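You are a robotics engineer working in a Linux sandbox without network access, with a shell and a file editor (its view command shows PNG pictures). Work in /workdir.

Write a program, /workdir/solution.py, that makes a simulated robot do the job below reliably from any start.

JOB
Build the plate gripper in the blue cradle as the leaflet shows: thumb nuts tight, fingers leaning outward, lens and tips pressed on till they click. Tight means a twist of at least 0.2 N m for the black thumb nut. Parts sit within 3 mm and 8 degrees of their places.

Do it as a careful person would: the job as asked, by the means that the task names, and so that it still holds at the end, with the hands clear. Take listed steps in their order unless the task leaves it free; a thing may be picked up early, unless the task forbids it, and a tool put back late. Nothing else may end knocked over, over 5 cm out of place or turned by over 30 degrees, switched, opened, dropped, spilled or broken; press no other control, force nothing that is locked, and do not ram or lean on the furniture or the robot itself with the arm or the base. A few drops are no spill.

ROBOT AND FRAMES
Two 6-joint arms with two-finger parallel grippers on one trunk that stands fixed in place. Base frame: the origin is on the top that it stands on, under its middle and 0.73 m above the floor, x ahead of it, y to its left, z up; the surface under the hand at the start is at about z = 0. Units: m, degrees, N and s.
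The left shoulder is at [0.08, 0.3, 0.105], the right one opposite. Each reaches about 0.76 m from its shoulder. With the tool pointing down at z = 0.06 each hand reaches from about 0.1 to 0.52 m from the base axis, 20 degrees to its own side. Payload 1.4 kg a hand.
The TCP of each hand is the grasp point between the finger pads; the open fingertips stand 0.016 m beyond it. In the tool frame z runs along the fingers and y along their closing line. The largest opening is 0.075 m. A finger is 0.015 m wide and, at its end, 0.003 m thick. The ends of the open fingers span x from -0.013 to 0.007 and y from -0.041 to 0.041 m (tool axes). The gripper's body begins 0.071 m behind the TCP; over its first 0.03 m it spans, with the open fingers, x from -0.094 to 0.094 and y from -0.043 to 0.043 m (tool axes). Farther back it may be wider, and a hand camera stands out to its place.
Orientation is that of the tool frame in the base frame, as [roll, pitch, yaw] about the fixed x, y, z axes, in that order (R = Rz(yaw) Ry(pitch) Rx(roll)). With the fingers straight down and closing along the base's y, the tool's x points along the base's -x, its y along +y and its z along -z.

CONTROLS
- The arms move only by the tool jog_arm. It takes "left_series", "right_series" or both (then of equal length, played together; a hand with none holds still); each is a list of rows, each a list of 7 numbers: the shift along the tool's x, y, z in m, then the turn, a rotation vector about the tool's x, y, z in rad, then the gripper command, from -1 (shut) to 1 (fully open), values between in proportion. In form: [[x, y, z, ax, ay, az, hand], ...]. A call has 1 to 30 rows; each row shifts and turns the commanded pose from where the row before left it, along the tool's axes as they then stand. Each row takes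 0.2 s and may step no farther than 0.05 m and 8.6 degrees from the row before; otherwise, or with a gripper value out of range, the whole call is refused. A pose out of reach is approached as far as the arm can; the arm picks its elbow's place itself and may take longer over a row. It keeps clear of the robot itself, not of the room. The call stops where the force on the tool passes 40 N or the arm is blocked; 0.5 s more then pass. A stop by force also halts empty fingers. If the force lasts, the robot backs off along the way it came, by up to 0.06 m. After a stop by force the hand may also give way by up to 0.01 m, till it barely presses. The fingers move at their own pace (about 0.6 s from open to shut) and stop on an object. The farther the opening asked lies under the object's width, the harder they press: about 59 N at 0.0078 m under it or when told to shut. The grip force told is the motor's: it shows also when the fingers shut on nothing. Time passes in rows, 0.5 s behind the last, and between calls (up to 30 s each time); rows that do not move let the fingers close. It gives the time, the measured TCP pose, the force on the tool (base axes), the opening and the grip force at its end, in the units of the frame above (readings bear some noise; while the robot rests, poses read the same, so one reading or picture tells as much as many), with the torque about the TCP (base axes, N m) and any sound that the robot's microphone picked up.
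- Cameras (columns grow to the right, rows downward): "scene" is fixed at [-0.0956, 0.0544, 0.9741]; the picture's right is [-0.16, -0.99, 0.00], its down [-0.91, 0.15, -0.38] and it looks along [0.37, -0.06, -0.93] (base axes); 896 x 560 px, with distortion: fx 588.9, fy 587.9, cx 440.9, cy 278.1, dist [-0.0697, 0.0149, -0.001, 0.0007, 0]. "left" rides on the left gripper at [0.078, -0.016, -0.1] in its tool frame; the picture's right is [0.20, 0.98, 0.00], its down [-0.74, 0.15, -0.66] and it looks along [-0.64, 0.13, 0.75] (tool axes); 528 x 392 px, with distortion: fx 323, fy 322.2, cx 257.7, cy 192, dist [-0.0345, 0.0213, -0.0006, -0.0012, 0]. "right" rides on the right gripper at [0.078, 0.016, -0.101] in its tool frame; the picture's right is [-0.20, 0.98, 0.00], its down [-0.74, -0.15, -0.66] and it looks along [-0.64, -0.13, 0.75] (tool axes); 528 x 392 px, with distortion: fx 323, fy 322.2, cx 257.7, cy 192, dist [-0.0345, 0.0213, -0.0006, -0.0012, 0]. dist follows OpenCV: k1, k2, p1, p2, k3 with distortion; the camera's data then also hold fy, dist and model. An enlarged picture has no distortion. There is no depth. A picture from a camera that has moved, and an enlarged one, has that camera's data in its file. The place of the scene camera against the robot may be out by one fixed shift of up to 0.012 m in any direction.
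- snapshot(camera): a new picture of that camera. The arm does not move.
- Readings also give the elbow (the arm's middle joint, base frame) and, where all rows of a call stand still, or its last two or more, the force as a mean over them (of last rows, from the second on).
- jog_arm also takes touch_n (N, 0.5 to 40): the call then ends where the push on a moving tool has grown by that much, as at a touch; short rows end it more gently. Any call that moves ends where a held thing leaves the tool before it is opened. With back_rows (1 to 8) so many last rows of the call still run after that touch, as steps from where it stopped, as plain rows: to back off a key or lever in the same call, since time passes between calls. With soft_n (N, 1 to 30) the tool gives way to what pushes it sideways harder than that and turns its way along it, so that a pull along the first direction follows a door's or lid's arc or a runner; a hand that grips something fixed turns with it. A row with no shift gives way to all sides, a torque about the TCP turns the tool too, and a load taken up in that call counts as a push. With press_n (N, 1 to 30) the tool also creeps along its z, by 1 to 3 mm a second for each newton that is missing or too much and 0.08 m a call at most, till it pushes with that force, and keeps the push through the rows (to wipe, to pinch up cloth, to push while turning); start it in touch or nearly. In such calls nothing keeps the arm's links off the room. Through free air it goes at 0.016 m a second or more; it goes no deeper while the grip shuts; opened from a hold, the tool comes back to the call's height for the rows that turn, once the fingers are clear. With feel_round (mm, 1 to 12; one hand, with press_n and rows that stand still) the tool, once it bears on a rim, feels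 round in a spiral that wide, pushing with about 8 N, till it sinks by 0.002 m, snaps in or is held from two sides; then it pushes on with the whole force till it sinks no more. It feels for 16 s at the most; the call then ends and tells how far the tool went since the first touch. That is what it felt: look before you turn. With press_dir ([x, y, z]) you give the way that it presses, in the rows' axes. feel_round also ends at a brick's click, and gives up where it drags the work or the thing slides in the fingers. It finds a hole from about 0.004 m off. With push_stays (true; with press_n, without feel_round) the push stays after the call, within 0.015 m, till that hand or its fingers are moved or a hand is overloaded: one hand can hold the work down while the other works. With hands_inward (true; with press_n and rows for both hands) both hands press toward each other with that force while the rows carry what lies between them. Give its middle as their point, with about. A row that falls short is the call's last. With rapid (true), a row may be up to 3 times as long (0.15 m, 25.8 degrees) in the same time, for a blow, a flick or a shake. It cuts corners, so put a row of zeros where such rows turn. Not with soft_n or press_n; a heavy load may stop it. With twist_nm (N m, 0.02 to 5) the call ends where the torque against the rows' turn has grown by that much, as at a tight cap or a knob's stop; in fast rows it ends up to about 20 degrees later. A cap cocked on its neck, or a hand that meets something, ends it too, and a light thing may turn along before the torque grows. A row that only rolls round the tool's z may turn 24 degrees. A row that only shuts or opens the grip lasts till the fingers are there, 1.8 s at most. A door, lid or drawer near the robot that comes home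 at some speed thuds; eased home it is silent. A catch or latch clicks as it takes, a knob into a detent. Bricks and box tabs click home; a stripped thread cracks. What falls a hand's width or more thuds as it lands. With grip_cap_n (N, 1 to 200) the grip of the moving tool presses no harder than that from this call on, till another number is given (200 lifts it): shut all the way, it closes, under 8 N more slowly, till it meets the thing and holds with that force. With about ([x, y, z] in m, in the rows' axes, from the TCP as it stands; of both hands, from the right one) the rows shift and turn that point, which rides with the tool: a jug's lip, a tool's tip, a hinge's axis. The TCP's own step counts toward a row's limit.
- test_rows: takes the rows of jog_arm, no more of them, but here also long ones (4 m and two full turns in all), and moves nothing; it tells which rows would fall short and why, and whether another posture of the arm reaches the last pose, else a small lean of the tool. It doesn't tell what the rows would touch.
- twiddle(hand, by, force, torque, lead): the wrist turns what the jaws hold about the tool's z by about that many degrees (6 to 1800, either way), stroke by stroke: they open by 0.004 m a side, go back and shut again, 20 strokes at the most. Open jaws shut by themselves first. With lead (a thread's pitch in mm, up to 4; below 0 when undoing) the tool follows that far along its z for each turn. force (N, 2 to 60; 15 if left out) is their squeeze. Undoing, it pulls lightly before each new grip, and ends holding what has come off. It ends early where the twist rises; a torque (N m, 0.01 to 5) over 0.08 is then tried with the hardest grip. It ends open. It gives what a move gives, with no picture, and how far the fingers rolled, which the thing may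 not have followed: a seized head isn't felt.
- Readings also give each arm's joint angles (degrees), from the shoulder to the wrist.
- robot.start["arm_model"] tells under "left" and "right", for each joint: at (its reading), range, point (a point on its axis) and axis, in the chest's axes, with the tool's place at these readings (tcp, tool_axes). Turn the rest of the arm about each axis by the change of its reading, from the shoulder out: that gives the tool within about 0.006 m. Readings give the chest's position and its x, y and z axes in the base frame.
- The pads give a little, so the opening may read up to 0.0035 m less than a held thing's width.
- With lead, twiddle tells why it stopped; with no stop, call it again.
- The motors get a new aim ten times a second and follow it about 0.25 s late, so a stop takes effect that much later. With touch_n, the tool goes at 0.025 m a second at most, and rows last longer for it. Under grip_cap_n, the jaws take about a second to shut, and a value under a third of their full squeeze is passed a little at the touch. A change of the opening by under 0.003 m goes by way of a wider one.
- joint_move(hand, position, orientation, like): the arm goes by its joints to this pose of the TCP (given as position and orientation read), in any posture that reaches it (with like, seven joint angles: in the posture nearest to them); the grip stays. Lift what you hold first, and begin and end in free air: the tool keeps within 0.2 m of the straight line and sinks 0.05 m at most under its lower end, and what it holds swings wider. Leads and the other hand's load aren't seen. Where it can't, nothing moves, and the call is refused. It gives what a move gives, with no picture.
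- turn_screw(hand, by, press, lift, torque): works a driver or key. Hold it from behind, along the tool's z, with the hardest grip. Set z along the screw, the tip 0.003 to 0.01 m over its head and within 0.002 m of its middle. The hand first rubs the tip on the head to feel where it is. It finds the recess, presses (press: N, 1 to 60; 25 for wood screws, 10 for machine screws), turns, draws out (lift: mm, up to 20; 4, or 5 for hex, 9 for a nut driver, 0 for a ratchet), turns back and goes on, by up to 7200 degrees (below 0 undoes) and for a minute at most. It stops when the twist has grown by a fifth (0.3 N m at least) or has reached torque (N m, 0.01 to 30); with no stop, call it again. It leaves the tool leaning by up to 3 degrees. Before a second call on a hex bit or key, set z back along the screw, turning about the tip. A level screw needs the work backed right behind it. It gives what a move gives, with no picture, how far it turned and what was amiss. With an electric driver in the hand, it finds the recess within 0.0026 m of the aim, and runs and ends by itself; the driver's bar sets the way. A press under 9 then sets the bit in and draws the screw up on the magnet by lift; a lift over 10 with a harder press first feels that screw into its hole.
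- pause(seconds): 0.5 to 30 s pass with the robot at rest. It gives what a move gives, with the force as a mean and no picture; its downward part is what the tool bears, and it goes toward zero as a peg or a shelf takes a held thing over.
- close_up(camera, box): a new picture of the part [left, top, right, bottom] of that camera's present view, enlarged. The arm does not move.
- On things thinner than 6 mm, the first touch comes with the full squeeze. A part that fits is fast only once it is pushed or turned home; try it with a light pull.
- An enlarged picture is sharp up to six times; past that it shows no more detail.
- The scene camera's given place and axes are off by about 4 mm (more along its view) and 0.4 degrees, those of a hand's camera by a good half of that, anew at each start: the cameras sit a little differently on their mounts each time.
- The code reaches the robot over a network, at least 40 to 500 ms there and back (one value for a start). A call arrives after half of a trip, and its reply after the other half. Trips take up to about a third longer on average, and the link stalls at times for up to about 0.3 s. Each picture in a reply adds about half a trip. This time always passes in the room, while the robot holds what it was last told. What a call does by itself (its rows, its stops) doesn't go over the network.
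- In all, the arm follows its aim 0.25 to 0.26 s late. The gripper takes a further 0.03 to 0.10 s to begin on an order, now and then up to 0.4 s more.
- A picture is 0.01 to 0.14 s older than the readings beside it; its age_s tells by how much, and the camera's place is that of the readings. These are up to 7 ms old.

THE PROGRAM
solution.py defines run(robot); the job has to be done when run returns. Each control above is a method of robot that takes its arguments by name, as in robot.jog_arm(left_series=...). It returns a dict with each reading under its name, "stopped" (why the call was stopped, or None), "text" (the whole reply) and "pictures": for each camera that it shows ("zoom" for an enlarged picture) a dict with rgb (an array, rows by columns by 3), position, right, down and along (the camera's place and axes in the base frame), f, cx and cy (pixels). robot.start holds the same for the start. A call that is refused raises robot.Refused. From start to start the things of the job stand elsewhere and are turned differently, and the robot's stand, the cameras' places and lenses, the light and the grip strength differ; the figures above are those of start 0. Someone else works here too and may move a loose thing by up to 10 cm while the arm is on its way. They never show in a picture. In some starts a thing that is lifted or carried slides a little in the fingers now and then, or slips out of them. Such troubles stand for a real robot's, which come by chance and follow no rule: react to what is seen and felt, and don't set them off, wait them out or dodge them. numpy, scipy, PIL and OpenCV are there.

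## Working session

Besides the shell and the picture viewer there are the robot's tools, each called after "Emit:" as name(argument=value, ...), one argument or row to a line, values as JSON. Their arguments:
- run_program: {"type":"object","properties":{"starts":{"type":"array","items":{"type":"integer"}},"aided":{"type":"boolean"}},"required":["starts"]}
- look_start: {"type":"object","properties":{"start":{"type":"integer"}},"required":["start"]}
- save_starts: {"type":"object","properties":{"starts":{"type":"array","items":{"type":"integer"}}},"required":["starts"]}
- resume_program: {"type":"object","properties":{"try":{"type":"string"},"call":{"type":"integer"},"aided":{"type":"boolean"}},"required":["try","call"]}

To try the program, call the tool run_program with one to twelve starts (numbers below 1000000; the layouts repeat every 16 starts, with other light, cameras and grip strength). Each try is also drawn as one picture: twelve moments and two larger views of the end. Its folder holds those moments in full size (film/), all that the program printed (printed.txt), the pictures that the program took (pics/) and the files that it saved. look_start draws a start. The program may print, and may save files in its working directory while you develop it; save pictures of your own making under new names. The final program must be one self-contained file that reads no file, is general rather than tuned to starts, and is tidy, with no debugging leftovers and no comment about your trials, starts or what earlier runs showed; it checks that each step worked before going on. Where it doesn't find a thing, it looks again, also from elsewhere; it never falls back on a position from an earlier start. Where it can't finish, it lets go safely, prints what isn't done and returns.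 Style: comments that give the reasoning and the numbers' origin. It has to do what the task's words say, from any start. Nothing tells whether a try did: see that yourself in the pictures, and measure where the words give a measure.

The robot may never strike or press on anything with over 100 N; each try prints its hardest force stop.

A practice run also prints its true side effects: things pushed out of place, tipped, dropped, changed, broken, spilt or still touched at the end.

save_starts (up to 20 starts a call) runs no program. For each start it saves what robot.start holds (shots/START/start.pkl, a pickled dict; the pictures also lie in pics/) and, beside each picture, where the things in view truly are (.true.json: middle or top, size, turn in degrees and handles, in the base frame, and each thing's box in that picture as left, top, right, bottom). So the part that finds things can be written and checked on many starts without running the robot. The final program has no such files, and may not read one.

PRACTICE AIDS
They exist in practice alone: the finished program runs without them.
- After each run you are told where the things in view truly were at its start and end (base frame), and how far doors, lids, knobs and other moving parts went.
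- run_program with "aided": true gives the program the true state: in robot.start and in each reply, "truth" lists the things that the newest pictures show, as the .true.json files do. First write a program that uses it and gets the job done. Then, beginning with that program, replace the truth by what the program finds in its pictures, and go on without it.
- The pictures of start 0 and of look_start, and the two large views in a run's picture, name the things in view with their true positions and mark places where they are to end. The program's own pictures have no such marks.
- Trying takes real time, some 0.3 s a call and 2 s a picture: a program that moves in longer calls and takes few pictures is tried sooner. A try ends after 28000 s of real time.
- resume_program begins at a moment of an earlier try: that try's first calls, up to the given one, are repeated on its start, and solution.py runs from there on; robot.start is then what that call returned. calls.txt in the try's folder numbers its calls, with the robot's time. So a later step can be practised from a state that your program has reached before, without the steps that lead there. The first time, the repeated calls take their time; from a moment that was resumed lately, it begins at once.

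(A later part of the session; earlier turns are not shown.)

```bash
cd /workdir; cat src/k_hand.py
```

```text
from j_plan import *  # build: skip


# ----------------------------------------------------------------------------
# Finding a part again, taking it up and putting it down
# ----------------------------------------------------------------------------

STILL_THERE = .33  # the score that confirms a part where it is expected
EMPTY = .003  # jaws that are closer than this hold nothing
PADS = (TIP_Z - 5.5 * MM) * EZ  # their middle, in the tool frame
STAR = np.r_[np.eye(3), -np.eye(3)]


def around(shape, T, margin):
    """Points that frame a shape in a picture."""
    return (move(T, shape.corners[::3])[:, None] + margin * STAR).reshape(-1, 3)


def finer(path):
    """The path with a posture put in between each two."""
    return [q for a, b in zip(path, path[1:]) for q in ((a + b) / 2, b)]


class Load:
    """A part in a hand. H is its pose in the tool frame; score is how well it fitted there."""

    def __init__(self, arm, part, H, score):
        self.arm, self.part, self.kind, self.H, self.score = arm, part, part.kind, H, score

    @property
    def T(self):
        return self.arm.tool @ self.H


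class Handler(Planner):
    def __init__(self, robot):
        super().__init__(robot)
        self.load = None
        self.trying = None  # the arm and the pose of its tool, for the step in hand
        self.visited = []  # where parts have been looked for

    def use(self, arm):
        for other in self.arms:
            if other is not arm:
                self.park(other)

    def go(self, arm, T):
        """Travel to a pose of the tool, or as near to its lean as the arm gets."""
        goal = self.reach(arm, T)[0]
        if np.isnan(goal).any():
            raise NoWay("the %s hand cannot reach that far" % arm.hand)
        load = self.load
        self.travel(arm, goal, load and (load.kind, load.H), [load.part] if load else [])

    def lift(self, arm, height):
        path = self.rise(arm, arm.q, height)
        if path is None:
            raise Trouble("the %s hand cannot rise" % arm.hand)
        arm.follow(finer(path))

    # -- looking for parts ---------------------------------------------------

    def lacking(self):
        return [kind for kind in KINDS.values() if self.missing(kind.name) > 0]

    def lose(self, part):
        """Note that a part is not where it was thought to be. What the old views show no longer holds."""
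        self.parts.remove(part)
        self.leads[part.kind] = part.T[:3, 3] * [1, 1, 0]
        self.bare *= np.linalg.norm(GRID - self.leads[part.kind], axis=2) > .2
        self.views, self.visited = [], []

    def refresh(self, view):
        """Forget the loose parts that are not where they were, and look for all that are missing."""
        for part in [p for p in self.parts if not p.seat]:
            shape, others, distance = part.kind.shape, self.solids([part]), np.linalg.norm(part.T[:3, 3] - view.eye)
            if distance > .4 or self.hidden(move(part.T, shape.centre), view.eye[None], [part], .02)[0]:
                continue
            if Edges(view, shape, part.T, others).seen > .7:
                T, score, _ = search(view, shape, [part.T], .015, ON_TABLE, others)
                if score < STILL_THERE or coloured(view, part.kind, T, others) < .3:
                    log("gone", part.kind.name, part.T[:3, 3], score, coloured(view, part.kind, T, others))  # build: skip
                    show(view, [(shape, T)], "gone")  # build: skip
                    self.lose(part)
                elif score > FOUND and distance < .28:
                    part.T, part.score = T, score
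        self.find_parts([view])
        if self.lacking():
            self.views.append(view)
            self.bare += ground_map([view], "table")
        view.forget()

    def face(self, spot, used):
        """Bring a camera to the handiest view of a spot that is not from the places used. Returns its arm."""
        options = []
        for arm in self.arms:
            Q = self.viewpoints(arm, spot, (.2, .27, .35, .45), 0)
            eyes = (forward(arm.base, Q) @ arm.mount)[:, :3, 3]
            sight = eyes - spot
            cost = np.abs(Q - arm.q).sum(1) / 8 + np.abs(Q[:, 4]) + 8 * np.linalg.norm(sight, axis=1) - unit(sight)[:, 2]
            cost += shakiness(Q) / 2
            for eye in used:
                cost += 2 * (np.linalg.norm(eyes - eye, axis=1) < .08)
            options += zip(cost + 3 * self.hidden(spot + .01 * EZ, eyes), itertools.repeat(arm), Q)
        for _, arm, q in sorted(options, key=lambda option: option[0])[:12:3]:
            with contextlib.suppress(NoWay):
                self.use(arm)
                arm.aim = 0.0
                self.travel(arm, q)
                return arm
        return None

    def next_spot(self):
        """Where to look: where a part was last, then at patches of its colour, then at what was seen least."""
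        unseen = (self.on_table(GRID) / (1 + 20 * self.bare)).astype(np.float32)
        for blocks, T in self.blocks():
            for block in blocks:
                unseen *= block_distance(GRID, block, T) > .015
        room = cv2.dilate(cv2.blur(unseen, (3, 3)), np.ones((7, 7))).ravel()  # is there room for a part near by?
        leads, patches = [self.leads[kind] for kind in self.lacking() if kind in self.leads], []
        for view, kind in itertools.product(self.views[::-1], self.lacking()):
            for size, u, whole in self.strangers(view, kind.colour):
                spot = view.ground(u, kind.height / 2)
                merit = room[np.abs(GRID - spot).sum(2).argmin()] + .5 * (kind.colour != "plain")  # shadows are plain too
                if kind.patch[0] < size / MM < kind.patch[1] and merit > .4:
                    patches.append((merit + .2 * whole - np.linalg.norm(spot - view.eye), spot))
        for spot in leads + [spot for _, spot in sorted(patches, key=lambda patch: -patch[0])]:
            if all(np.linalg.norm((spot - v)[:2]) > .04 for v in self.visited):
                return spot
        for v in self.visited:
            unseen *= .2 + .8 * (np.linalg.norm(GRID - v, axis=2) > .07)
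        centres = [(self.cradle[:3, 3], .45, .1)] + [(lead, .15, 1) for lead in leads]
        unseen *= sum(weight * np.exp(-(np.linalg.norm(GRID - c, axis=2) / reach) ** 2) for c, reach, weight in centres)
        return GRID[np.unravel_index(cv2.GaussianBlur(unseen, (0, 0), .025 / CELL).argmax(), unseen.shape)]

    def hunt(self, looks):
        """Look for the missing parts. Any place may hold the tallest of them, and the hands keep above that."""
        try:
            for _ in range(looks):
                if self.lacking():
                    self.floor = max(kind.height for kind in self.lacking())
                    self.look_at(self.next_spot())
        finally:
            self.floor = 0.0

    def take_stock(self):
        """Find the parts that the survey missed, and look again at those that it saw only faintly."""
        self.hunt(10)
        for part in list(self.parts):
            if part in self.parts and part.kind.colour == "plain" and part.score < FOUND + .06:
                self.look_at(move(part.T, part.kind.shape.centre))
        self.hunt(6)

    def look_at(self, spot):
        """Search a wide view and a close-up of a spot."""
        log("hunt", [k.name for k in self.lacking()], spot)  # build: skip
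        self.visited.append(spot)
        arm = self.face(spot, [view.eye for view in self.views])
        if arm:
            view = arm.look()
            self.refresh(view)
            show(view, self.solids(), "lookat")  # build: skip
            if self.lacking():
                view = arm.look(spot + .06 * STAR)
                self.find_parts([view])
                show(view, self.solids(), "lookclose")  # build: skip

    def locate(self, arm, part):
        """Measure a part in a close-up; False if it is not there."""
        kind, others = part.kind, self.solids([part])
        view = arm.look(around(kind.shape, part.T, .008))
        prior = loose(10, .15 if part.seat else .8, .3, 10)
        T, score, _ = search(view, kind.shape, turned(kind, part.resting), .01, prior, others)
        log("locate", kind.name, six(gap(part.T, kind.twin(T, part.T))), score)  # build: skip
        show(view, [(kind.shape, T)], "locate")  # build: skip
        if score > STILL_THERE:
            part.T = T if part.side else kind.twin(level(T, (part.T if part.seat else T)[2, 3]), part.T)
        return score > STILL_THERE

    # -- taking and leaving --------------------------------------------------

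    def approach(self, plan):
        """Hover over the part and measure it. False if it, or what stands round it, is not as the plan had it."""
        arm, part, kind = plan.arm, plan.part, plan.part.kind
        planned, tool = part.T, part.T @ plan.grasp.G
        self.trying = arm, tool
        self.use(arm)
        arm.aim = plan.opening
        over = rise_over(kind, planned, tool)
        heights = np.r_[np.linspace(max(over, LOOK_HEIGHT * tool[2, 2] ** 2), over, 4), max(over, LOOK_HEIGHT)]
        hovers = shifted(tool, np.outer(heights, EZ))
        free = self.clearance(arm, self.reach(arm, hovers), plan.opening) > .003
        hidden = self.hidden(planned[:3, 3] + kind.height / 4 * EZ, (hovers @ arm.mount)[:, :3, 3], [part])
        self.go(arm, hovers[np.argmax(2 * free - hidden) if free.any() else 3])
        self.refresh(arm.look())
        if part in self.parts and not self.locate(arm, part):
            self.lose(part)
        if part not in self.parts or np.abs(move(part.T, kind.ends) - move(planned, kind.ends)).max() > .006:
            return False
        return self.ratings(arm, part, part.resting, [plan.grasp], [plan.space], over)[0][0] < np.inf

    def take(self, plan):
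        """Grip the part under the hand, and measure it in the jaws."""
        arm, part, kind, G = plan.arm, plan.part, plan.part.kind, plan.grasp.G
        goal = part.T @ G
        over = shifted(goal, (rise_over(kind, part.T, goal) - .003) * EZ)
        arm.settle(over, np.zeros(3), (plan.space / MM / 2.5, 4, 1.5, 3), 8, .1)
        arm.follow(arm.line(shifted(goal, .001 * EZ), 5 * MM))
        tolerance = np.array([1.2, .9, .8, min(2, 2 * kind.swing / DEG)]) * (1 + shakiness(arm.q) / 2)
        arm.settle(goal, np.zeros(3), tolerance, 12, .1)
        log("at grasp", six(gap(goal, arm.tool)), arm.force)  # build: skip
        if arm.tool[2, 3] - goal[2, 3] > .003:
            raise Trouble("the jaws came down on something beside the %s" % kind.title)
        H = inv(arm.tool) @ part.T
        H = shifted(H, -move(H, G[:3, 3])[1] * EY)  # the jaws bring it to their middle
        self.grip(arm, kind, plan.grasp)
        view = arm.look(around(kind.shape, arm.tool @ H, .004))
        T, score, _ = fit([view], kind.shape, view.tool @ H, loose(1, .5, .7, 2), (8, 5, 3, 2, 1.3, .9), self.solids([part]))
        log("in hand", six(gap(view.tool @ H, T)), score)  # build: skip
        show(view, [(kind.shape, T), (jaws(round(arm.width, 4)), view.tool)], "hand")  # build: skip
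        if score < STILL_THERE:
            raise Trouble("the %s does not lie in the jaws as it should" % kind.title)
        self.load = Load(arm, part, inv(view.tool) @ T, score)
        arm.weight, arm.burden = kind.weight, move(self.load.H, kind.shape.centre)
        self.bare += 2 * (block_distance(GRID, kind.blocks[0], part.T) < .03)
        self.visited.append(part.T[:3, 3])  # the old views still show it there
        if part.resting[2, 3]:
            self.lift(arm, kind.clear + .004)
        self.trying = arm, plan.target @ G

    def drag(self, plan):
        """Draw the part under the hand 7 cm nearer, in a light, slanting pinch that would not bear lifting.

        The lower jaw bears on the table with 2 N, or the upper one would ride over the part. The part's
        foot trails behind, so the hand goes back a little at the end, which sets it upright again.
        """
        arm, part, goal = plan.arm, plan.part, plan.part.T @ plan.grasp.G
        arm.follow(arm.line(shifted(goal, rise_over(part.kind, part.T, goal) * EZ), 5 * MM))
        path = arm.line(shifted(goal, -.002 * EZ), 4 * MM)
        bearing = np.clip(np.arange(-len(path), 4) / 2 + .5, 0, 1)
        arm.follow(path + path[-1:] * 4, np.outer(bearing, -2 * EZ), TIP_Z * EZ, False)
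        log("at pinch", six(gap(goal, arm.tool)), arm.force)  # build: skip
        self.grip(arm, part.kind, plan.grasp, 12)
        self.load = Load(arm, part, inv(arm.tool) @ part.T, FOUND)
        path = arm.line(shifted(arm.tool, .07 * unit((arm.base - goal[:3, 3]) * [1, 1, 0])), 3 * MM)
        free = self.clearance(arm, path, arm.width, skip=[part], floor=-1) > 0
        path = path[:max(np.argmin(np.r_[free, False]), 6)]
        path += path[-2:-4:-1]
        arm.follow(path, np.tile(-EZ, (len(path), 1)), TIP_Z * EZ, False)
        log("dragged", len(path), six(gap(goal, arm.tool)), arm.force, arm.width / MM)  # build: skip
        show(arm.look(around(part.kind.shape, self.load.T, .012)), [(part.kind.shape, self.load.T)], "dragged")  # build: skip
        self.let_go(plan.release)
        self.lose(part)  # it may have rocked aside, or toppled

    def shift(self, plan):
        """Bring the part under the hand to a handier spot."""
        if plan.grasp in plan.part.kind.pinches:
            return self.drag(plan)
        self.take(plan)
        self.set_down(plan.target, plan.release)

    def grip(self, arm, kind, grasp, force=200):
        arm.grip(0.0, grip_cap_n=force)
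        log("gripped", arm.width / MM, grasp.width / MM, arm.reply[arm.hand + "_finger_force"])  # build: skip
        if not -.005 < arm.width - grasp.width < .003 + .015 * abs(arm.tool[2, 1]):  # slanting pads meet it sooner
            raise Trouble("the jaws closed to %.0f mm on the %s" % (arm.width / MM, kind.title))

    def watch_load(self, view, downs=(0, .002, .005), swings=(0, -5, 5, -12, 12)):
        """Measure the part in the hand again: it may have slid down (m), or swung about the closing line (degrees).

        A knurl or a dome can make a small round part seem 4 mm farther off, so these are not let drift sideways.
        """
        load, tool = self.load, view.tool
        shape, before, drift = load.kind.shape, tool @ load.H, 2 if load.kind.period else .05
        T, score, _ = fit([view], shape, before, loose(min(drift, .4), .4, .7, 1))
        if score < .85 * load.score or np.abs(move(T, shape.corners) - move(before, shape.corners)).max() > .8 * MM:
            for down, swing in itertools.product(downs, swings):
                start = nudge(before, move(tool, PADS), np.r_[-down * EZ, swing * DEG * tool[:3, 1]])
                other, better, _ = fit([view], shape, start, loose(drift, 3, 5, 3), (8, 5, 3, 2, 1.3, .9))
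                if better > score + .03:
                    T, score = other, better
        log("load", six(gap(before, T)), score, load.score)  # build: skip
        if len(downs) > 3: show(view, [(shape, T), (shape, before)], "load")  # build: skip
        if score < .55 * load.score or load.arm.width < EMPTY:
            show(view, [(shape, T)], "shifted")  # build: skip
            raise Trouble("the %s has shifted in the jaws" % load.kind.title)
        load.H = inv(tool) @ T

    def let_go(self, opening):
        """Open, and rise till the fingertips are over the part and the camera sees it."""
        arm, part = self.load.arm, self.load.part
        part.T, self.load = self.load.T, None
        arm.release(opening)
        self.lift(arm, max(rise_over(part.kind, part.T, arm.tool), .03))

    def set_down(self, target, opening):
        load, arm = self.load, self.load.arm
        self.go(arm, shifted(target, .02 * EZ) @ inv(load.H))
        self.watch_load(arm.look(around(load.kind.shape, load.T, .006)))
        arm.follow(arm.line(shifted(target, -.001 * EZ) @ inv(load.H), 3 * MM))
        self.let_go(opening)
        load.part.T = load.part.landed

    def put_back(self):
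        """Put the load on bare table. It may have shifted in the jaws; a small lean it puts right by itself."""
        load, arm = self.load, self.load.arm
        opening = min(arm.width + .01, FULL_OPENING)
        with contextlib.suppress(Trouble):
            self.watch_load(arm.look(around(load.kind.shape, load.T, .025)), np.arange(0, .025, .004), range(-36, 37, 9))
        spots = list(self.spots(load.part, np.arccos(-load.H[2, 2])))
        for lie in [np.eye(3)] + [side.pose[:3, :3] for side in load.kind.sides]:
            cost, target = self.berth(arm, load.part, load.H, opening, spots, lie)
            if cost < np.inf:
                log("put back", cost, target[:3, 2:].T)  # build: skip
                self.go(arm, shifted(target, .03 * EZ) @ inv(load.H))
                return self.lower(target)
        raise Trouble("there is no place to put the %s down" % load.kind.title)

    def lower(self, target):
        """Lower the load toward a pose on the table, step by step till it stays behind, and let it go."""
        load, arm = self.load, self.load.arm
        for height in np.arange(load.T[2, 3] - .006, -.02, -.004):
            arm.follow(arm.line(shifted(target, height * EZ) @ inv(load.H), 3 * MM))
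            log("  lowering", height / MM, load.T[2, 3] / MM, arm.force)  # build: skip
            if load.T[2, 3] > height + .004:
                break
        self.let_go(min(arm.width + .01, FULL_OPENING))
        load.part.T = load.part.landed

    def recover(self):
        """After a trouble: free the hands, note a part that has fallen, and put down one that is still held."""
        load = self.load
        if load and load.arm.width < EMPTY:
            log("recover: lost", load.kind.name, load.T[:3, 3])  # build: skip
            show(load.arm.look(), [(load.kind.shape, load.T)], "lost")  # build: skip
            load.part.T, load.arm.weight, self.load = load.T, 0.0, None
            self.lose(load.part)
        for arm in self.arms:
            if not arm.synced:
                arm.sync()
            holding = self.load and self.load.arm is arm
            if not holding and arm.aim < arm.width - EMPTY:
                arm.release(min(arm.width + .01, FULL_OPENING))
            if holding or self.clearance(arm, arm.q, arm.width)[0] < .015:
                with contextlib.suppress(Trouble):  # as far as it goes
                    self.lift(arm, .04)
        if self.load:
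            self.put_back()
```

```bash
cd /workdir; cat src/l_build.py; cat src/head.txt
```

```text
from k_hand import *  # build: skip


# ----------------------------------------------------------------------------
# Fitting parts together
# ----------------------------------------------------------------------------

ASSEMBLY = loose(2, 1, .3, .4)  # how well a calibrated arm knows where the cradle is
PITCH = 1 * MM  # of the studs' thread
TWIST = .45  # N m: twice what is asked, as the reading may be off by 0.15
GOES = 12  # for each part; a part that was moved, or has to change hands, takes several

# A slider has 0.6 mm of play in its channel and no chamfer, so it goes in tipped about its
# long axis and set to one side: one edge is 1.5 mm low and well inside, the other rests on the rim.
TIPPED, EDGE_DROP, ASIDE = 4 * DEG, 1.5 * MM, 1.5 * MM


def tipped(target, height, side, aside=ASIDE):
    """The pose that far over the seat; side says which edge is up, and is 0 for a level part."""
    return target @ pose(spin(0, side * TIPPED), [0, side * aside, height])


class Builder(Handler):
    def __init__(self, robot):
        super().__init__(robot)
        self.refused = robot.Refused
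        self.handy = []  # the parts that will stay within reach

    # -- seeing the assembly -------------------------------------------------

    def sight_assembly(self, views, guess, prior, hiders):
        """The cradle's pose in the views, from its edges and those of all that is mounted on it."""
        members = [(CRADLE, np.eye(4))] + [(p.kind.shape, inv(self.cradle) @ p.T) for p in self.mounted()]
        return fit(views, members, guess, prior, (5, 2.5, 1.4, .9), hiders)

    def sight_seat(self, views, seat, cradle, hiders):
        """The seat's pose. The part below has some play, so its own edges have the last word."""
        shift = cradle @ inv(self.cradle)
        if seat.below is None:
            return cradle @ seat.offset
        others = [(shape, shift @ T) for shape, T in self.solids([seat.below])]
        T, score, _ = fit(views, seat.below.kind.shape, shift @ seat.below.T, loose(.4, .15, .5, .7), (3, 2, 1.3, .9),
                          others + hiders)
        log("  below", six(gap(shift @ seat.below.T, T)), score)  # build: skip
        return T @ seat.offset

    def inspect(self, arm, part):
        """Whether a part sits on its seat: it must fit there, and no better a little higher up."""
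        kind = part.kind
        part.T = kind.twin(self.pose_of(part.seat), part.T)
        views = [arm.look(around(kind.shape, part.T, .008)), arm.look()]
        cradle, score, information = self.sight_assembly(views, self.cradle, ASSEMBLY, [])
        log("  inspect assembly", six(gap(self.cradle, cradle)), score)  # build: skip
        shift = cradle @ inv(self.cradle)
        expected, others = shift @ part.T, [(shape, shift @ T) for shape, T in self.solids([part])]
        T, seated, _ = fit(views[:1], kind.shape, expected, loose(.7, .2, .3, 2), (5, 3, 2, 1.3, .9), others)
        U, raised, _ = max((fit(views[:1], kind.shape, shifted(expected, z * EZ), loose(.5, 2, 2, 3), hiders=others)
                            for z in np.linspace(.003, kind.entry, 4)), key=lambda f: f[1])
        log("  inspect", six(gap(expected, T)), seated, six(gap(expected, U)), raised)  # build: skip
        show(views[0], others + [(kind.shape, T)], "inspect")  # build: skip
        sits = seated > STILL_THERE and (raised < seated + .05 or U[2, 3] - expected[2, 3] < .002)
        part.T, part.score = (level(inv(shift) @ T, part.T[2, 3]), seated) if sits else (inv(shift) @ U, raised)
        if score > FOUND:
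            self.learn(views[1], cradle, information)
        return sits

    def check(self, arm, part):
        """Inspect a part, from a second place if need be. One that does not sit is loose again, or lost."""
        if self.inspect(arm, part):
            return
        arm = self.face(move(part.T, part.kind.height * EZ), [move(arm.tool, arm.mount[:3, 3])]) or arm
        if self.inspect(arm, part):
            return
        if part.score < STILL_THERE:
            self.lose(part)
        elif part.kind.name == "nut":
            part.slack = True
        else:
            part.seat = None
        raise Trouble("the %s does not sit in its place" % part.kind.title)

    # -- inserting -----------------------------------------------------------

    def align(self, plan, seat, aim, side):
        """Bring the load to 4 mm over the mouth of its fit, by sight. Returns its pose when seated.

        aim is added to where the seat is seen.
        """
        load, arm, kind = self.load, plan.arm, self.load.kind
        cradle, prior = self.cradle, ASSEMBLY
        hover = tipped(plan.target, kind.clear + HOVER, side)
        if kind.shape.radius > .06:  # it would hide what it goes on, so that is first seen from one side
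            near = hover[:3, 1] * np.sign(hover[:3, 1] @ (arm.base - hover[:3, 3]))
            self.go(arm, shifted(hover, .055 * near + .015 * EZ) @ inv(load.H))
            view = arm.look()
            cradle, score, _ = self.sight_assembly([view], cradle, prior, [(kind.shape, load.T)])
            log("  aside", six(gap(self.cradle, cradle)), score)  # build: skip
            show(view, [(s, cradle @ inv(self.cradle) @ T) for s, T in self.solids()] + [(kind.shape, load.T)], "aside")  # build: skip
            prior = loose(.7, .4, .15, .15)
        self.go(arm, cradle @ inv(self.cradle) @ hover @ inv(load.H))
        for attempt in range(7):
            frame = np.r_[around(kind.shape, load.T, .006), around(kind.shape, plan.target, .006)]
            views = [arm.look(frame)] + ([arm.look()] if attempt == 0 and kind.shape.radius < .06 else [])
            self.watch_load(views[0])
            held = [(kind.shape, views[0].tool @ load.H)]
            cradle, score, _ = self.sight_assembly(views, cradle, prior, held)
            log("  assembly", six(gap(self.cradle, cradle)), score)  # build: skip
            if score < .25:
                raise Trouble("the place for the %s is not to be made out" % kind.title)
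            prior = loose(.5, .2, .08, .12)
            target = shifted(self.sight_seat(views, seat, cradle, held), aim)
            target = kind.twin(level(target, target[2, 3]), plan.target)
            show(views[0], held + [(s, cradle @ inv(self.cradle) @ T) for s, T in self.solids([load.part])], "align")  # build: skip
            # The last 4 mm are gone by the shoulder alone, which leaves the other joints where they are.
            q = arm.line(tipped(target, kind.entry + abs(side) * EDGE_DROP, side) @ inv(load.H))[-1]
            goal, foot = forward(arm.base, q + self.dip(q, -4 * MM)), load.H[:3, 3]
            tolerance = np.array([.5, 2, min(1.5, 1.2 * kind.swing / DEG), .45 * kind.swing / DEG])
            log("  off", six(gap(goal @ load.H, load.T)))  # build: skip
            if attempt == 6 or attempt and arm.within(goal, foot, (1.1 + .2 * attempt) * tolerance):
                return target
            if kind.clear > kind.entry and not attempt:
                arm.settle(shifted(goal, (kind.clear - kind.entry + .002) * EZ), foot, 2.5 * tolerance, 6)
            arm.settle(goal, foot, tolerance, 8)

    def dip(self, q, depth):
        """The turn of the shoulder that lowers the load by so much."""
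        arm = self.load.arm
        return np.eye(6)[1] * depth / -jacobian(arm.base, q, (forward(arm.base, q) @ self.load.H)[:3, 3])[2, 1]

    def press(self, goal, force, cone=0.0, rows=4, way=-EZ):
        """Push the load to a pose with a force that leans by cone and circles, and ease off.

        A lean under the parts' friction cannot slide the load off a flat rim, but it works it down a chamfer.
        """
        load, arm = self.load, self.load.arm
        t = np.arange(1, rows + 1)
        sway = cone * np.minimum(t / 5, 1) * np.minimum((rows - t) / 3, 1)
        forces = force * np.minimum(t / 3, 1)[:, None] * (way + np.c_[np.cos(t * .7), np.sin(t * .7), 0 * t] * sway[:, None])
        path = [blend(load.T, goal, min(1.5 * i / rows, 1)) @ flat(0, 0, 2.5 * s * load.kind.swing * np.sin(i * 1.1))
                for i, s in zip(t, sway)]
        Q = inverse(arm.base, np.array(path) @ inv(load.H))
        if np.isnan(Q).any():
            raise NoWay("the %s hand cannot reach that far" % arm.hand)
        arm.follow(list(Q), forces, load.H[:3, 3], ease=False)
        log("  pressed", six(gap(goal, load.T)), arm.force, arm.clicked)  # build: skip
        arm.follow([arm.q] * 2, np.outer([force / 2, 1], way), load.H[:3, 3], ease=False)

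    def insert(self, target, side):
        """Lower the load into its fit, as far as a light push takes it. Returns its height over the seat."""
        load, arm, kind = self.load, self.load.arm, self.load.kind
        drop = abs(side) * EDGE_DROP

        def height():
            return load.T[2, 3] - target[2, 3]

        for _ in range(3):
            arm.shove(self.dip(arm.q, height() - kind.entry + 2 * MM + drop / 2))
            log("  dipped", six(gap(target, load.T)), arm.force, arm.clicked)  # build: skip
            if height() < kind.entry + .5 * MM:
                break
        if side and height() > kind.entry - 3.5 * MM:  # with the low edge against its wall, the high one falls in
            self.press(tipped(target, kind.entry - 4 * MM, side, -.6 * MM), 3.5, 0, 7, unit(-EZ - side * target[:3, 1]))
            log("  sided", six(gap(target, load.T)), arm.force, arm.clicked)  # build: skip
            if height() > kind.entry - MM and side * (inv(target) @ load.T)[1, 3] < -3 * MM:  # it met no wall
                return height()
        if height() > kind.entry - 2.5 * MM:
            self.press(shifted(target, (kind.entry - 2 * MM - drop) * EZ), 5, .45, 24)
            log("  coned", six(gap(target, load.T)), arm.force, arm.clicked)  # build: skip
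        for force in (2, 5):
            if kind.rest + .8 * MM < height() < kind.entry - 1.5 * MM and not arm.clicked:
                self.press(shifted(target, (kind.rest - MM) * EZ), force, .3, 16)
                log("  pushed", six(gap(target, load.T)), arm.force, arm.clicked)  # build: skip
        return height()

    def fit_in(self, plan, seat):
        """Bring the load down its fit, to its seat or to its thread or catch. Returns the seat's pose as seen."""
        load, arm, kind = self.load, plan.arm, self.load.kind
        aim, side = np.zeros(3), 0
        if kind.name == "slider":  # tip it the way that leaves the joints more room
            Q = arm.solve(np.array([tipped(plan.target, kind.entry, s) for s in BOTH]) @ inv(load.H))
            side = BOTH[np.nan_to_num(np.abs(Q[:, 3:5]).max(1), nan=9).argmin()]
        for _ in range(4):
            target = self.align(plan, seat, aim, side)
            hook.save(self, "aligned")  # build: skip
            if kind.name in hook.STOP: raise SystemExit  # build: skip
            arm.clicked = False
            height = self.insert(target, side)
            if height < min(kind.rest + 2.5 * MM, (kind.rest + kind.entry) / 2) or kind.rest and arm.clicked:
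                return target
            log("RIM", kind.name, height / MM)  # build: skip
            # It rests on the rim. A camera errs along its line of sight, and the height shows by how much.
            sight = move(arm.tool, arm.mount[:3, 3]) - target[:3, 3]
            if height > kind.entry - 1.5 * MM and not side:
                aim = aim + sight / sight[2] * np.clip(height - kind.entry, -2 * MM, 2 * MM)
            arm.follow(arm.line(shifted(target, (kind.clear + .004) * EZ) @ inv(load.H), 3 * MM))
            side = -side
        raise Trouble("the %s does not go into its place" % kind.title)

    def snap(self, target, seat):
        """Press harder and harder till the load clicks home.

        A finger sits loosely and tips over under a push beside its foot, so the push aims at the foot.
        """
        load, arm = self.load, self.load.arm
        way = unit((seat.below.T - self.pose_of(seat))[:3, 3] * [.7, .7, 1])
        for force in (11, 17, 23, 29):
            if not arm.clicked:
                self.press(level(target, load.T[2, 3]), force, .1, 10, way)
                log("  snap", force, six(gap(target, load.T)), arm.clicked)  # build: skip
        self.press(target, 2)
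        if not arm.clicked and load.T[2, 3] - target[2, 3] > MM:
            raise Trouble("the %s does not click" % load.kind.title)

    # -- screwing ------------------------------------------------------------

    def arc(self, arm, nut, step):
        """The postures that turn the tool about the nut's axis, in steps, as far as it can go."""
        turns = flat(0, 0, step * np.arange(30))
        Q = arm.solve(nut.resting @ turns @ inv(nut.resting) @ arm.tool, 5 * DEG)
        room = self.clearance(arm, Q, NUT_OPENING, skip=[nut])
        free = room[1:] > np.clip(room[0] - .5 * MM, 0, 1.5 * MM)
        return list(Q[1:][:np.argmin(np.r_[free, False])])

    def stroke(self, arm, nut):
        """Turn the gripped nut clockwise, seen from above, as far as the arm goes or till it is tight.

        Once it bears on the cover its twist grows by 0.0125 N m a degree, and the jaws slip at 0.9 N m.
        """
        def twist():
            return arm.reply[arm.hand + "_ft_torque"][2]

        start, path = yaw_of(arm.tool), self.arc(arm, nut, -6.8 * DEG)
        try:
            if path:
                arm.follow(path, np.tile(-2 * EZ, (len(path), 1)), move(inv(arm.tool), nut.T[:3, 3]), False, twist_nm=.2)
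        except Trouble as trouble:
            if "torque" not in str(trouble):
                raise
        if not arm.synced or twist() > .2:
            lead = arm.command - arm.holding(arm.q)
            for q in self.arc(arm, nut, -4 * DEG)[:12]:
                if nut.slack:
                    arm.send([arm.holding(q) + lead] * 2)
                    log("   twist", twist(), arm.q[5] / DEG)  # build: skip
                    nut.slack = twist() < TWIST
        turns = (wrap(start - yaw_of(arm.tool) - 2) + 2) / (2 * np.pi)  # a stroke may pass half a turn
        nut.T = shifted(nut.T, -min(turns * PITCH, nut.T[2, 3] - self.pose_of(nut.seat)[2, 3]) * EZ)
        log("  stroke", turns * 360, nut.T[2, 3] / MM, twist(), arm.width / MM)  # build: skip
        arm.release(NUT_OPENING)
        if not arm.synced:
            arm.sync()

    def tighten(self, nut):
        """Run a nut down its stud stroke by stroke, looking for it anew before each grip."""
        arm, grasp = self.turning(nut)
        log("turning", arm.hand, grasp.family)  # build: skip
        self.trying = arm, nut.resting @ grasp.G
        self.use(arm)
        arm.aim = NUT_OPENING
        self.go(arm, shifted(nut.resting @ grasp.G, .03 * EZ))
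        for _ in range(24):  # six turns bring it down
            if not self.locate(arm, nut):
                break
            goal = nut.kind.twin(nut.T, arm.tool @ inv(grasp.G)) @ grasp.G
            arm.settle(goal, np.zeros(3), (1.5, 1.3, 2, 10), 5)
            self.grip(arm, nut.kind, grasp)
            self.stroke(arm, nut)
            back = self.arc(arm, nut, 6.8 * DEG)
            if not nut.slack or not back:
                break
            arm.follow(back)
        self.lift(arm, .03)
        self.check(arm, nut)
        if nut.slack:
            raise Trouble("the thumb nut is not tight yet")

    # -- the job -------------------------------------------------------------

    def fetch(self):
        """Bring a part nearer that would later be out of reach, if there is one and a way to it. True if it tried."""
        for part in [p for p in self.parts if not p.seat and p.kind is not self.undone()[0] and p not in self.handy]:
            seat = self.stranded(part)
            if seat is None:
                self.handy.append(part)
                continue
            try:
                plan, direct = self.plan(part, seat)
            except NoWay:
                continue
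            if not direct:
                log("plan", part.kind.name, plan.arm.hand, plan.grasp.family, "fetch", plan.cost, 0, 0)  # build: skip
                if self.approach(plan):
                    self.shift(plan)
                return True
        return False

    def mount(self, kind, seat):
        """One go at filling a seat. It may end with the part only found, or only brought within reach."""
        self.hunt(3 if any(p.kind is kind and not p.seat for p in self.parts) else 8)
        T, choice = self.pose_of(seat), [p for p in self.parts if p.kind is kind and not p.seat]
        if not choice:
            raise Trouble("the %s is not to be found" % kind.title)
        part = min(choice, key=lambda p: np.linalg.norm(p.T[:3, 3] - T[:3, 3]))
        plan, direct = self.plan(part, T)
        log("plan", kind.name, plan.arm.hand, plan.grasp.family, direct, plan.cost, plan.opening / MM, plan.release / MM)  # build: skip
        arm = plan.arm
        if not self.approach(plan):
            return
        if not direct:
            return self.shift(plan)
        self.take(plan)
        target = self.fit_in(plan, seat)
        if kind.name == "nut":  # a first stroke starts it on its thread
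            part.T, part.seat, part.slack, self.load = shifted(target, kind.rest * EZ), seat, True, None
            self.stroke(arm, part)
            part.slack = True
            return self.lift(arm, .03)
        if kind.rest:
            self.snap(target, seat)
        part.seat = seat
        self.let_go(plan.release)
        self.check(arm, part)
        hook.save(self, kind.name)  # build: skip

    def seats(self, kind):
        """The kind's empty seats."""
        belows = [None] if kind.below == "cradle" else [p for p in self.mounted() if p.kind.name == kind.below]
        return [Seat(below, offset) for below in belows for offset in kind.seats
                if not any(p.kind is kind and p.seat.below is below and np.allclose(p.seat.offset, offset) for p in self.mounted())]

    def undone(self):
        """The kinds of which a part is not yet in place, in the leaflet's order."""
        done = [p.kind for p in self.mounted() if not p.slack]
        return [kind for kind in KINDS.values() if done.count(kind) < NEEDED[kind.name]]

    def build(self):
        goes, troubled = dict.fromkeys(KINDS, 0), False
        troubled = getattr(self, "troubled", False)  # build: skip
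        with contextlib.suppress(NoWay):
            self.take_stock()
        while self.undone():
            kind, slack = self.undone()[0], [p for p in self.mounted() if p.slack]
            goes[kind.name] += 1
            if goes[kind.name] > GOES * NEEDED[kind.name]:
                raise Trouble("too many goes at the %s" % kind.title)
            try:
                if troubled:
                    self.recover()
                    troubled = False
                    hook.save(self, "recovered")  # build: skip
                elif slack:
                    self.tighten(slack[0])
                    hook.save(self, "tight")  # build: skip
                elif goes[kind.name] > GOES / 2 or not self.fetch():
                    self.mount(kind, self.seats(kind)[0])
            except (Trouble, self.refused) as trouble:
                print("Setback:", trouble)
                log("TROUBLE", trouble)  # build: skip
                if self.trying and not (self.load and self.load.arm.width < EMPTY):  # a slip is not the grasp's fault
                    self.failures += [self.trying] * (3 if isinstance(trouble, NoWay) else 1)
                troubled = True
                self.troubled = True; hook.save(self, "trouble"); self.troubled = False  # build: skip
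                if "trouble" in hook.STOP: raise SystemExit  # build: skip
            self.trying = None

    def withdraw(self):
        """Leave the hands empty and clear of the work, whatever state the job is in."""
        for _ in range(3 if self.undone() and self.leaflet is not None else 0):
            with contextlib.suppress(Trouble, self.refused):
                self.recover()
                break
        if self.load:
            with contextlib.suppress(Trouble, self.refused):
                self.lower(level(self.load.T))
        for arm in self.arms:
            with contextlib.suppress(Trouble, self.refused):
                self.park(arm)


def run(robot):
    job = Builder(robot)
    try:
        job.survey()
        job.build()
    except (Trouble, robot.Refused) as trouble:
        print("Giving up:", trouble)
    finally:
        job.withdraw()
    undone = ", ".join(kind.title for kind in job.undone())
    print("Not done: " + undone if undone else "The gripper is built.")
"""Builds the plate gripper in the blue cradle, in the leaflet's order.

The arms' readings are millimetres and degrees off, and the parts fit within a millimetre. So all
that must be exact is measured in the hand cameras, by laying models of the things over close-ups:

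1. Survey: find the cradle, the leaflet's stand, the table's edges and the parts, and calibrate
   both arms against the cradle.
2. For each part: choose a hand and a grasp that suit both ends, find the part anew, grip it, measure
   it in the jaws, align it over its seat by sight, press it in, let go and inspect it. Nuts are then
   turned till their twist is read; lens and tips are pressed till they click.
3. After a setback (a part moved, slid or fell, or a move stopped) the hands are freed, what is
   missing is looked for, and the step is planned again.

Lengths are in metres and angles in radians, unless a comment or a factor (MM, DEG) says otherwise.
"""
```

```bash
cd /workdir; cat src/i_survey.py; cat dev/hook.py; cat dev/ev.py; cat dev/ov.py
```

```text
from h_room import *  # build: skip


# ----------------------------------------------------------------------------
# Getting to know the table: the cradle, the arms' errors, the leaflet, the parts
# ----------------------------------------------------------------------------

# Azimuths and the wrist's bend. The hand hides 36 degrees of a picture that is 78 wide; a second sweep,
# if the first is not enough, looks in between and farther out.
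SWEEPS = (((-105, -70, -35, 0, PARKED), 84), ((-88, -52, -18, 18, PARKED), 70))
FOUND = .42  # true fits score 0.5 to 0.8, fits on other things under 0.4
ON_TABLE = loose(15, 1.5, .7, 15)
TALLEST = max(kind.height for kind in KINDS.values())


def blobs(mask, least):
    """The connected patches of a mask, largest first."""
    n, label, stats, _ = cv2.connectedComponentsWithStats(mask.astype(np.uint8))
    return [label == i for i in 1 + np.argsort(-stats[1:, 4]) if stats[i, 4] >= least]


def middle_of(patch):
    return np.argwhere(patch).mean(0)[::-1]


def turned(kind, T):
    """The pose turned about the part's middle, in steps of yaw that move its ends by some 7 mm."""
    yaws = np.arange(0, (kind.period or 1) if T[2, 2] > .7 else 360, 5 if kind.shape.radius > .06 else 15) * DEG
    return [nudge(T, move(T, kind.shape.centre), np.r_[np.zeros(5), yaw]) for yaw in yaws]


def coloured(view, kind, T, hiders=()):
    """The share of the part's pixels that have its colour."""
    masks = colours(view)
    inside = view.mask([(kind.shape, T)], -1) & masks["free"] & ~view.mask(hiders)
    return masks[kind.colour][inside].mean() if inside.any() else 0.0


class Surveyor(Room):
    def __init__(self, robot):
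        super().__init__([Arm(robot, hand) for hand in BASES])
        self.sightings, self.views = [], []
        self.leads = {}  # where a part of each kind was last missed
        self.bare = None  # for each cell of the grid, how many views have shown bare table there

    def travel(self, arm, goal, held=None, skip=()):
        if not arm.synced:
            arm.sync()
        if np.abs(goal - arm.q).max() > 1.5 * DEG:
            width = arm.width if held else max(arm.width, arm.aim)
            arm.follow(between(arm, arm.q, goal) if self.leaflet is None else self.route(arm, goal, width, held, skip))

    def park(self, arm):
        self.travel(arm, stance(arm, PARKED))

    def find_mount(self, arm):
        """Where the camera really sits on the hand, from its picture of the open fingers."""
        view = arm.look(move(arm.tool, hand_points(FULL_OPENING)[:60, :3]))
        view.place(arm.told_mount, [])
        shape = jaws(round(arm.width, 4))
        shift, _ = slide(view, shape, np.eye(4), 45)
        start = pose(p=view.camera[:3, :2] @ shift * .125 / view.f)  # the fingers are 0.125 m from the lens
        T, score, _ = fit([view], shape, start, loose(2.5, 2.5, .25, .25), (8, 5, 3, 2, 1.3, .9), anchor=np.eye(4))
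        if score > .33:  # half of the fingers' edges are black on black
            arm.mount = inv(T) @ arm.told_mount

    def sight_cradle(self, view):
        """Look for the blue cradle in a wide view, and measure it in a close-up."""
        for patch in blobs(colours(view)["blue"], 900)[:2]:
            spot = view.ground(middle_of(patch), .015)
            poses = flat(spot[0], spot[1], np.arange(0, 180, 5) * DEG)
            T, score, _ = search(view, CRADLE, poses, .07, loose(30, 20, 4, 10))
            if score > FOUND and Edges(view, CRADLE, T).seen > .5 and abs(T[2, 3]) < .05:
                return self.measure_cradle(view.arm, T, loose(5, 5, 1, 1))
        return False

    def measure_cradle(self, arm, guess, prior):
        view = arm.look(move(guess, CRADLE.corners))
        T, score, H = search(view, CRADLE, [guess], .025, prior)
        if score < FOUND:
            return False
        if self.cradle is None:
            self.cradle = flat(T[0, 3], T[1, 3], yaw_of(T))
        if abs(wrap(yaw_of(T) - yaw_of(self.cradle))) > np.pi / 2:
            T = T @ flat(0, 0, np.pi)
        self.learn(view, T, H)
        return True

    def learn(self, view, cradle, information):
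        self.sightings.append(Sighting(view, cradle, information))
        before, self.cradle = self.cradle, calibrate(self.arms, self.sightings, self.cradle)
        for part in self.parts:
            if part.seat:
                part.T = self.cradle @ inv(before) @ part.T

    def map_table(self):
        """Find the leaflet's stand and the table's edges, which the arms must keep clear of."""
        table, pale = (ground_map([view.renew() for view in self.views], colour) for colour in ("table", "pale"))
        leaflet, match = find_leaflet(self.views, table, pale)
        if match < .5:
            return False
        self.leaflet, self.bare = leaflet, table
        bare = cv2.morphologyEx((table > pale / 2).astype(np.uint8), cv2.MORPH_OPEN, np.ones((4, 4)))
        cells = GRID[blobs(cv2.dilate(bare, np.ones((3, 3))), 1)[0]]
        cells = cells[move(inv(self.leaflet), cells)[:, 0] < STAND_DEPTH + .02]  # the leaflet stands by the wall
        cells = np.r_[cells, move(self.leaflet, np.array([[.8 * STAND_DEPTH, s * BOARD_WIDTH / 2, 0] for s in BOTH]))]
        self.outline = ConvexHull(cv2.approxPolyDP(
            cv2.convexHull(cells[:, :2].astype(np.float32)), CELL, True)[:, 0]).equations
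        return True

    def calibrate_arm(self, arm, count=7):
        """See the cradle from postures that differ as much as possible."""
        Q = self.viewpoints(arm, move(self.cradle, CRADLE.centre), (.2, .26, .33, .42), 0)
        chosen = [arm.q]
        for _ in range(count if len(Q) else 0):
            apart = np.linalg.norm((Q[:, None] - chosen) * [2, 1.5, 1, 1, 1.5, .5], axis=2).min(1)
            chosen.append(Q[apart.argmax()])
        for q in sorted(chosen[1:], key=lambda q: q[5]):
            try:
                self.travel(arm, q)
            except Trouble:
                continue
            self.measure_cradle(arm, self.cradle, loose(10, 10, 2, 2))
        self.park(arm)

    def sweep(self, arm, azimuths, wrist):
        """Look over the table. The fingers are first seen against it, at as many places as that takes."""
        for azimuth in (-20, -70, 10, -45):
            if arm.mount is arm.told_mount:
                arm.aim = FULL_OPENING
                self.travel(arm, stance(arm, azimuth))
                self.find_mount(arm)
        arm.aim = 0.0  # shut jaws hide less
        for azimuth in azimuths:
            self.travel(arm, stance(arm, azimuth, wrist))
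            self.views.append(arm.look())
            self.sight_cradle(self.views[-1])

    def survey(self):
        for azimuths, wrist in SWEEPS:
            for arm in self.arms:
                self.sweep(arm, azimuths, wrist)
            if self.cradle is not None and self.map_table():
                break
        else:
            raise Trouble("the %s is not to be seen" % ("blue cradle" if self.cradle is None else "leaflet's stand"))
        self.floor = TALLEST
        for arm in self.arms:
            self.calibrate_arm(arm)
        self.map_table()
        self.find_parts(self.views)

    def on_table(self, points):
        """Which points lie over the part of the table where things can stand."""
        u = move(inv(self.leaflet), points)
        ok = (points[..., :2] @ self.outline[:, :2].T + self.outline[:, 2]).max(-1) < -.01
        ok &= (u[..., 0] < -.004) | (np.abs(u[..., 1]) > BOARD_WIDTH / 2 + .004)
        for base in BASES.values():
            ok &= (np.abs(points - base)[..., :2] > BASE_PLATE).any(-1)
        return ok & (np.linalg.norm(points[..., :2] - POLE[0, :2], axis=-1) > .06)

    def strangers(self, view, colour):
        """Patches of a colour on the table that no known thing accounts for: (size in m, pixel, whole)."""
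        masks = colours(view)
        ground = view.ground(np.dstack(np.meshgrid(*map(np.arange, view.rgb.shape[1::-1]))))
        if "room" not in view.cache:
            covered = behind_trunk(view.eye, ground, .01) | view.mask([(BOARD, self.leaflet @ BOARD_LEAN)], 5)
            view.cache["room"] = self.on_table(ground) & (np.linalg.norm(ground - view.eye, axis=2) < .85) & ~covered
        mask = masks[colour] & view.cache["room"] & ~view.mask(self.solids(), 5 if colour == "plain" else 3)
        if colour == "plain":
            mask = cv2.morphologyEx(mask.astype(np.uint8), cv2.MORPH_CLOSE, np.ones((3, 3)))
        mask = cv2.morphologyEx(mask.astype(np.uint8), cv2.MORPH_OPEN, np.ones((5, 5) if colour == "plain" else (3, 3)))
        border = cv2.dilate(np.pad(~masks["free"][2:-2, 2:-2], 2, constant_values=True).astype(np.uint8), np.ones((5, 5)))
        found = []
        for patch in blobs(mask, 25)[:12]:
            u = middle_of(patch)
            scale = np.linalg.norm(view.ground(u) - view.eye) / view.f
            found.append((np.sqrt(patch.sum()) * scale, u, not border[patch].any()))
        return found

    def identify(self, view, kinds, pixel, reach):
        """The kind that fits best at a pixel: (score, part). One that went missing may have toppled."""
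        best = (0.0, None)
        for kind in kinds:
            for lie, doubt in [(np.eye(4), 0)] + [(side.pose, .05) for side in kind.sides if kind in self.leads]:
                centre = move(lie, kind.shape.centre)
                poses = turned(kind, shifted(lie, view.ground(pixel, centre[2]) - centre))
                T, score, _ = search(view, kind.shape, poses, reach * kind.shape.radius + .004, ON_TABLE)
                if coloured(view, kind, T) > .4 and Edges(view, kind.shape, T).seen > .45 and self.is_free(kind, T):
                    best = max(best, (score - doubt, Part(kind, T, score)), key=lambda b: b[0])
        view.forget()
        return best

    def is_free(self, kind, T, skip=(), room=-.003):
        """Whether a part could stand there without sticking in another."""
        points = move(T, kind.shape.P[::4])
        return self.on_table(move(T, kind.shape.centre)) and all(
            block_distance(points, block, U).min() > room for blocks, U in self.blocks(skip) for block in blocks
            if np.linalg.norm(U[:2, 3] - T[:2, 3]) < .25)

    def missing(self, name):
        return NEEDED[name] - sum(p.kind.name == name for p in self.parts)

    def find_parts(self, views):
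        """Add the parts that the views show and that are not known yet; the easiest to tell come first."""
        groups = (["slider"], ["disc"], ["lens"], ["tip"], ["housing", "cover"], ["motor"], ["nut"], ["finger"])
        for names in groups:
            tried = set()
            while any(self.missing(name) > 0 for name in names):
                kinds = [KINDS[name] for name in names if self.missing(name) > 0]
                low, high = KINDS[names[0]].patch
                candidates = [(not whole, np.linalg.norm(view.ground(u) - view.eye), i, tuple(u.round()))
                              for i, view in enumerate(views) for size, u, whole in self.strangers(view, kinds[0].colour)
                              if low < size / MM < high]
                results = []
                for cut, _, i, u in sorted(c for c in candidates if c[2:] not in tried):
                    results.append(self.identify(views[i], kinds, np.array(u), .9 if cut else .6))
                    if results[-1][0] < FOUND:
                        tried.add((i, u))
                    elif results[-1][0] > FOUND + .13 and not cut:
                        break
                score, part = max(results + [(0, None)], key=lambda r: r[0])
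                if score < FOUND:
                    break
                self.parts.append(part)
"""development only: logs calls, saves and loads states"""
import pickle,time,os,json,sys,copy,io
import numpy as np, cv2
STOP=(); PROXY=None; SHOW=True; SAVE=True; DUMP=True
np.set_printoptions(precision=2,suppress=True,linewidth=200)
KEYS={'pictures','left_mean force','right_mean force',"left joints allow a turn about the tool's z of","right joints allow a turn about the tool's z of"}
class Proxy:
    def __init__(s,robot):
        global PROXY; PROXY=s
        s._r=robot; s.start=robot.start; s.Refused=robot.Refused; s.n=0; s.t=0; s.k0=False
    def __getattr__(s,k):
        if k.startswith('_'): raise AttributeError(k)
        f=getattr(s._r,k)
        def g(**a):
            r=f(**a); s.n+=1; s.t=r.get('time_s',s.t)
            if k!='close_up':
                with open('replies.txt','a') as o: o.write(json.dumps([s.n,k,{x:y for x,y in r.items() if x not in('pictures','text','truth')}],default=str)+'\n')
            new=[x for x in r if x not in KEYS and k!='close_up']; KEYS.update(new)
            if s.k0 and new: log('NEWKEYS',{x:str(r[x])[:150] for x in new})
            s.k0|=k!='close_up'
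            if r.get('heard'): log('HEARD',r['heard'])
            if r.get('stopped'): log('STOPPED',r['stopped'][:110])
            return r
        return g
def six(x): return np.r_[x[:3]*1e3,np.degrees(x[3:])]
def log(*a):
    t=' '.join('%.2f'%x if isinstance(x,(float,np.floating)) else str(x) for x in a)
    if PROXY is None: print(t); return
    with open('log.txt','a') as o: o.write('%d %.0f %s\n'%(PROXY.n,PROXY.t,t))
def show(view,things,tag):
    if not SHOW: return
    from c_vision import Edges
    im=cv2.resize((255*(view.rgb/255.)**.7).astype(np.uint8),None,fx=1.5,fy=1.5,interpolation=cv2.INTER_CUBIC)
    for i,th in enumerate(things):
        for p in (Edges(view,*th,[t for t in things if t is not th]).u+.5)*1.5-.5: cv2.circle(im,(int(round(p[0]*8)),int(round(p[1]*8))),6,[(0,255,0),(255,0,255),(0,255,255)][min(i,2)],-1,cv2.LINE_AA,3)
    if PROXY and DUMP:
        from g_kinds import KINDS
        from d_parts import CRADLE
        names={id(k.shape):k.name for k in KINDS.values()}; names[id(CRADLE)]='cradle'
        os.makedirs('vw',exist_ok=True)
        pickle.dump(dict(png=cv2.imencode('.png',view.rgb)[1],f=view.f,c=view.c,camera=view.camera,tool=view.tool,width=view.arm.width,things=[(names.get(id(s)),T) for s,T in things]),open('vw/%03d_%s.pkl'%(PROXY.n,tag),'wb'))
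    d='ov' if PROXY else '/workdir/pics/ov'; os.makedirs(d,exist_ok=True); cv2.imwrite('%s/%03d_%s.jpg'%(d,PROXY.n if PROXY else len(os.listdir(d)),tag),im[...,::-1])
class P(pickle.Pickler):
    def persistent_id(s,o):
        n=type(o).__name__
        if n=='Kind': return 'K'+o.name
        if n=='Proxy': return 'P'
        if PROXY and o is PROXY.Refused: return 'R'
    def reducer_override(s,o):
        if type(o).__name__=='HandView': return (remake,(),{k:v for k,v in o.__dict__.items() if k not in('cache','F')},None,None,setview)
        return NotImplemented
def remake():
    from e_arm import HandView
    return HandView.__new__(HandView)
def setview(v,d):
    from c_vision import OPPONENT
    v.__dict__.update(d); v.cache={}
class U(pickle.Unpickler):
    def persistent_load(s,k):
        from g_kinds import KINDS
        return PROXY if k=='P' else (PROXY.Refused if PROXY else KeyError) if k=='R' else KINDS[k[1:]]
def save(job,name):
    if not SAVE or PROXY is None: return
    with open('s%03d_%s.pkl'%(PROXY.n,name),'wb') as f: P(f).dump(job)
def load(path):
    job=U(open(path,'rb')).load()
    for a in job.arms:
        if not hasattr(a,'lags'): a.lags=np.radians(np.outer([1,-1],[.45,.8,.9,.65,.7,.55])); a.last_way=np.zeros(6); a.last_lag=np.zeros(6)
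        a.__dict__.setdefault('clicked',False)
        if not hasattr(a,'weight'): a.weight=0.; a.burden=np.zeros(3)
        if 'read' not in a.__dict__:
            from a_kin import inverse,read_pose; a.read=inverse(a.told_base,read_pose(a.reply,a.hand))
    for k,v in dict(load=None,leads=[],visited=[],failures=[],trying=None,handy=[]).items(): job.__dict__.setdefault(k,v)
    if isinstance(job.leads,list): job.leads={}
    if 'bare' not in job.__dict__:
        from f_table import ground_map; job.bare=ground_map(job.views,'table')
    if PROXY: job.refused=PROXY.Refused
    for p in job.parts: p.__dict__.setdefault('slack',False)
    if PROXY: PROXY.n=int(os.path.basename(path)[1:4])
    return job
def moved(arm,path):
    if PROXY is None: return
    with open('moves.pkl','ab') as f: pickle.dump(dict(n=PROXY.n,t=PROXY.t,h=arm.hand,path=np.array(path),read=arm.read,q=arm.q,force=arm.force,torque=arm.reply[arm.hand+'_ft_torque'],stopped=arm.reply['stopped'],width=arm.width),f)
def moves(path):
    out=[]
    with open(path,'rb') as f:
        while True:
            try: out.append(pickle.load(f))
            except EOFError: return out
import sys,re,glob
for f in sorted(glob.glob('/workdir/runs/%s*/log.txt'%sys.argv[1]),key=lambda f:int(re.search(r'start(\d+)',f).group(1))):
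    print('==',f.split('/')[3]); kind=''; last=None
    for l in open(f):
        l=l.strip(); w=l.split()
        if len(w)<3: continue
        if w[2]=='plan':
            kind=w[3]
            if 'False' in l or float(w[-3])>1.5: print(l[:100])
        elif w[2]=='load':
            v=[float(x) for x in re.search(r'\[(.*?)\]',l).group(1).split()]
            if max(map(abs,v[:3]))>1.5 or max(map(abs,v[3:]))>2: print(kind,l)
        elif w[2]=='locate':
            v=[float(x) for x in re.search(r'\[(.*?)\]',l).group(1).split()]
            if max(map(abs,v[:2]))>12 or float(w[-1])<.42: print(l)
        elif re.search(r'TROUB|STOPPED|HEARD|gone|hunt|recover|Error|RIM|NEWK|found',l) and 'torque grew' not in l and 'HEARD snap' not in l and w[2:]!=last: print(l[:130])
        last=w[2:]
import sys,glob,cv2,os
from mont import mont
run=glob.glob('/workdir/runs/%s*'%sys.argv[1])[0]; sel=sys.argv[2].split(',')
fs=sorted(glob.glob(run+'/ov/*.jpg')); b=os.path.basename
def ok(f):
    n=int(b(f)[:3]); return any((int(s.split('-')[0])<=n<=int(s.split('-')[-1])) if s[0].isdigit() else s in b(f) for s in sel)
fs=[f for f in fs if ok(f)]; k=len(fs); cols=int(sys.argv[3]) if len(sys.argv)>3 else 2 if k<=4 else 3 if k<=9 else 4
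mont([cv2.imread(f)[...,::-1] for f in fs],'/workdir/pics/m0.png',cols,[b(f) for f in fs],scale=min(1,2/cols))
```

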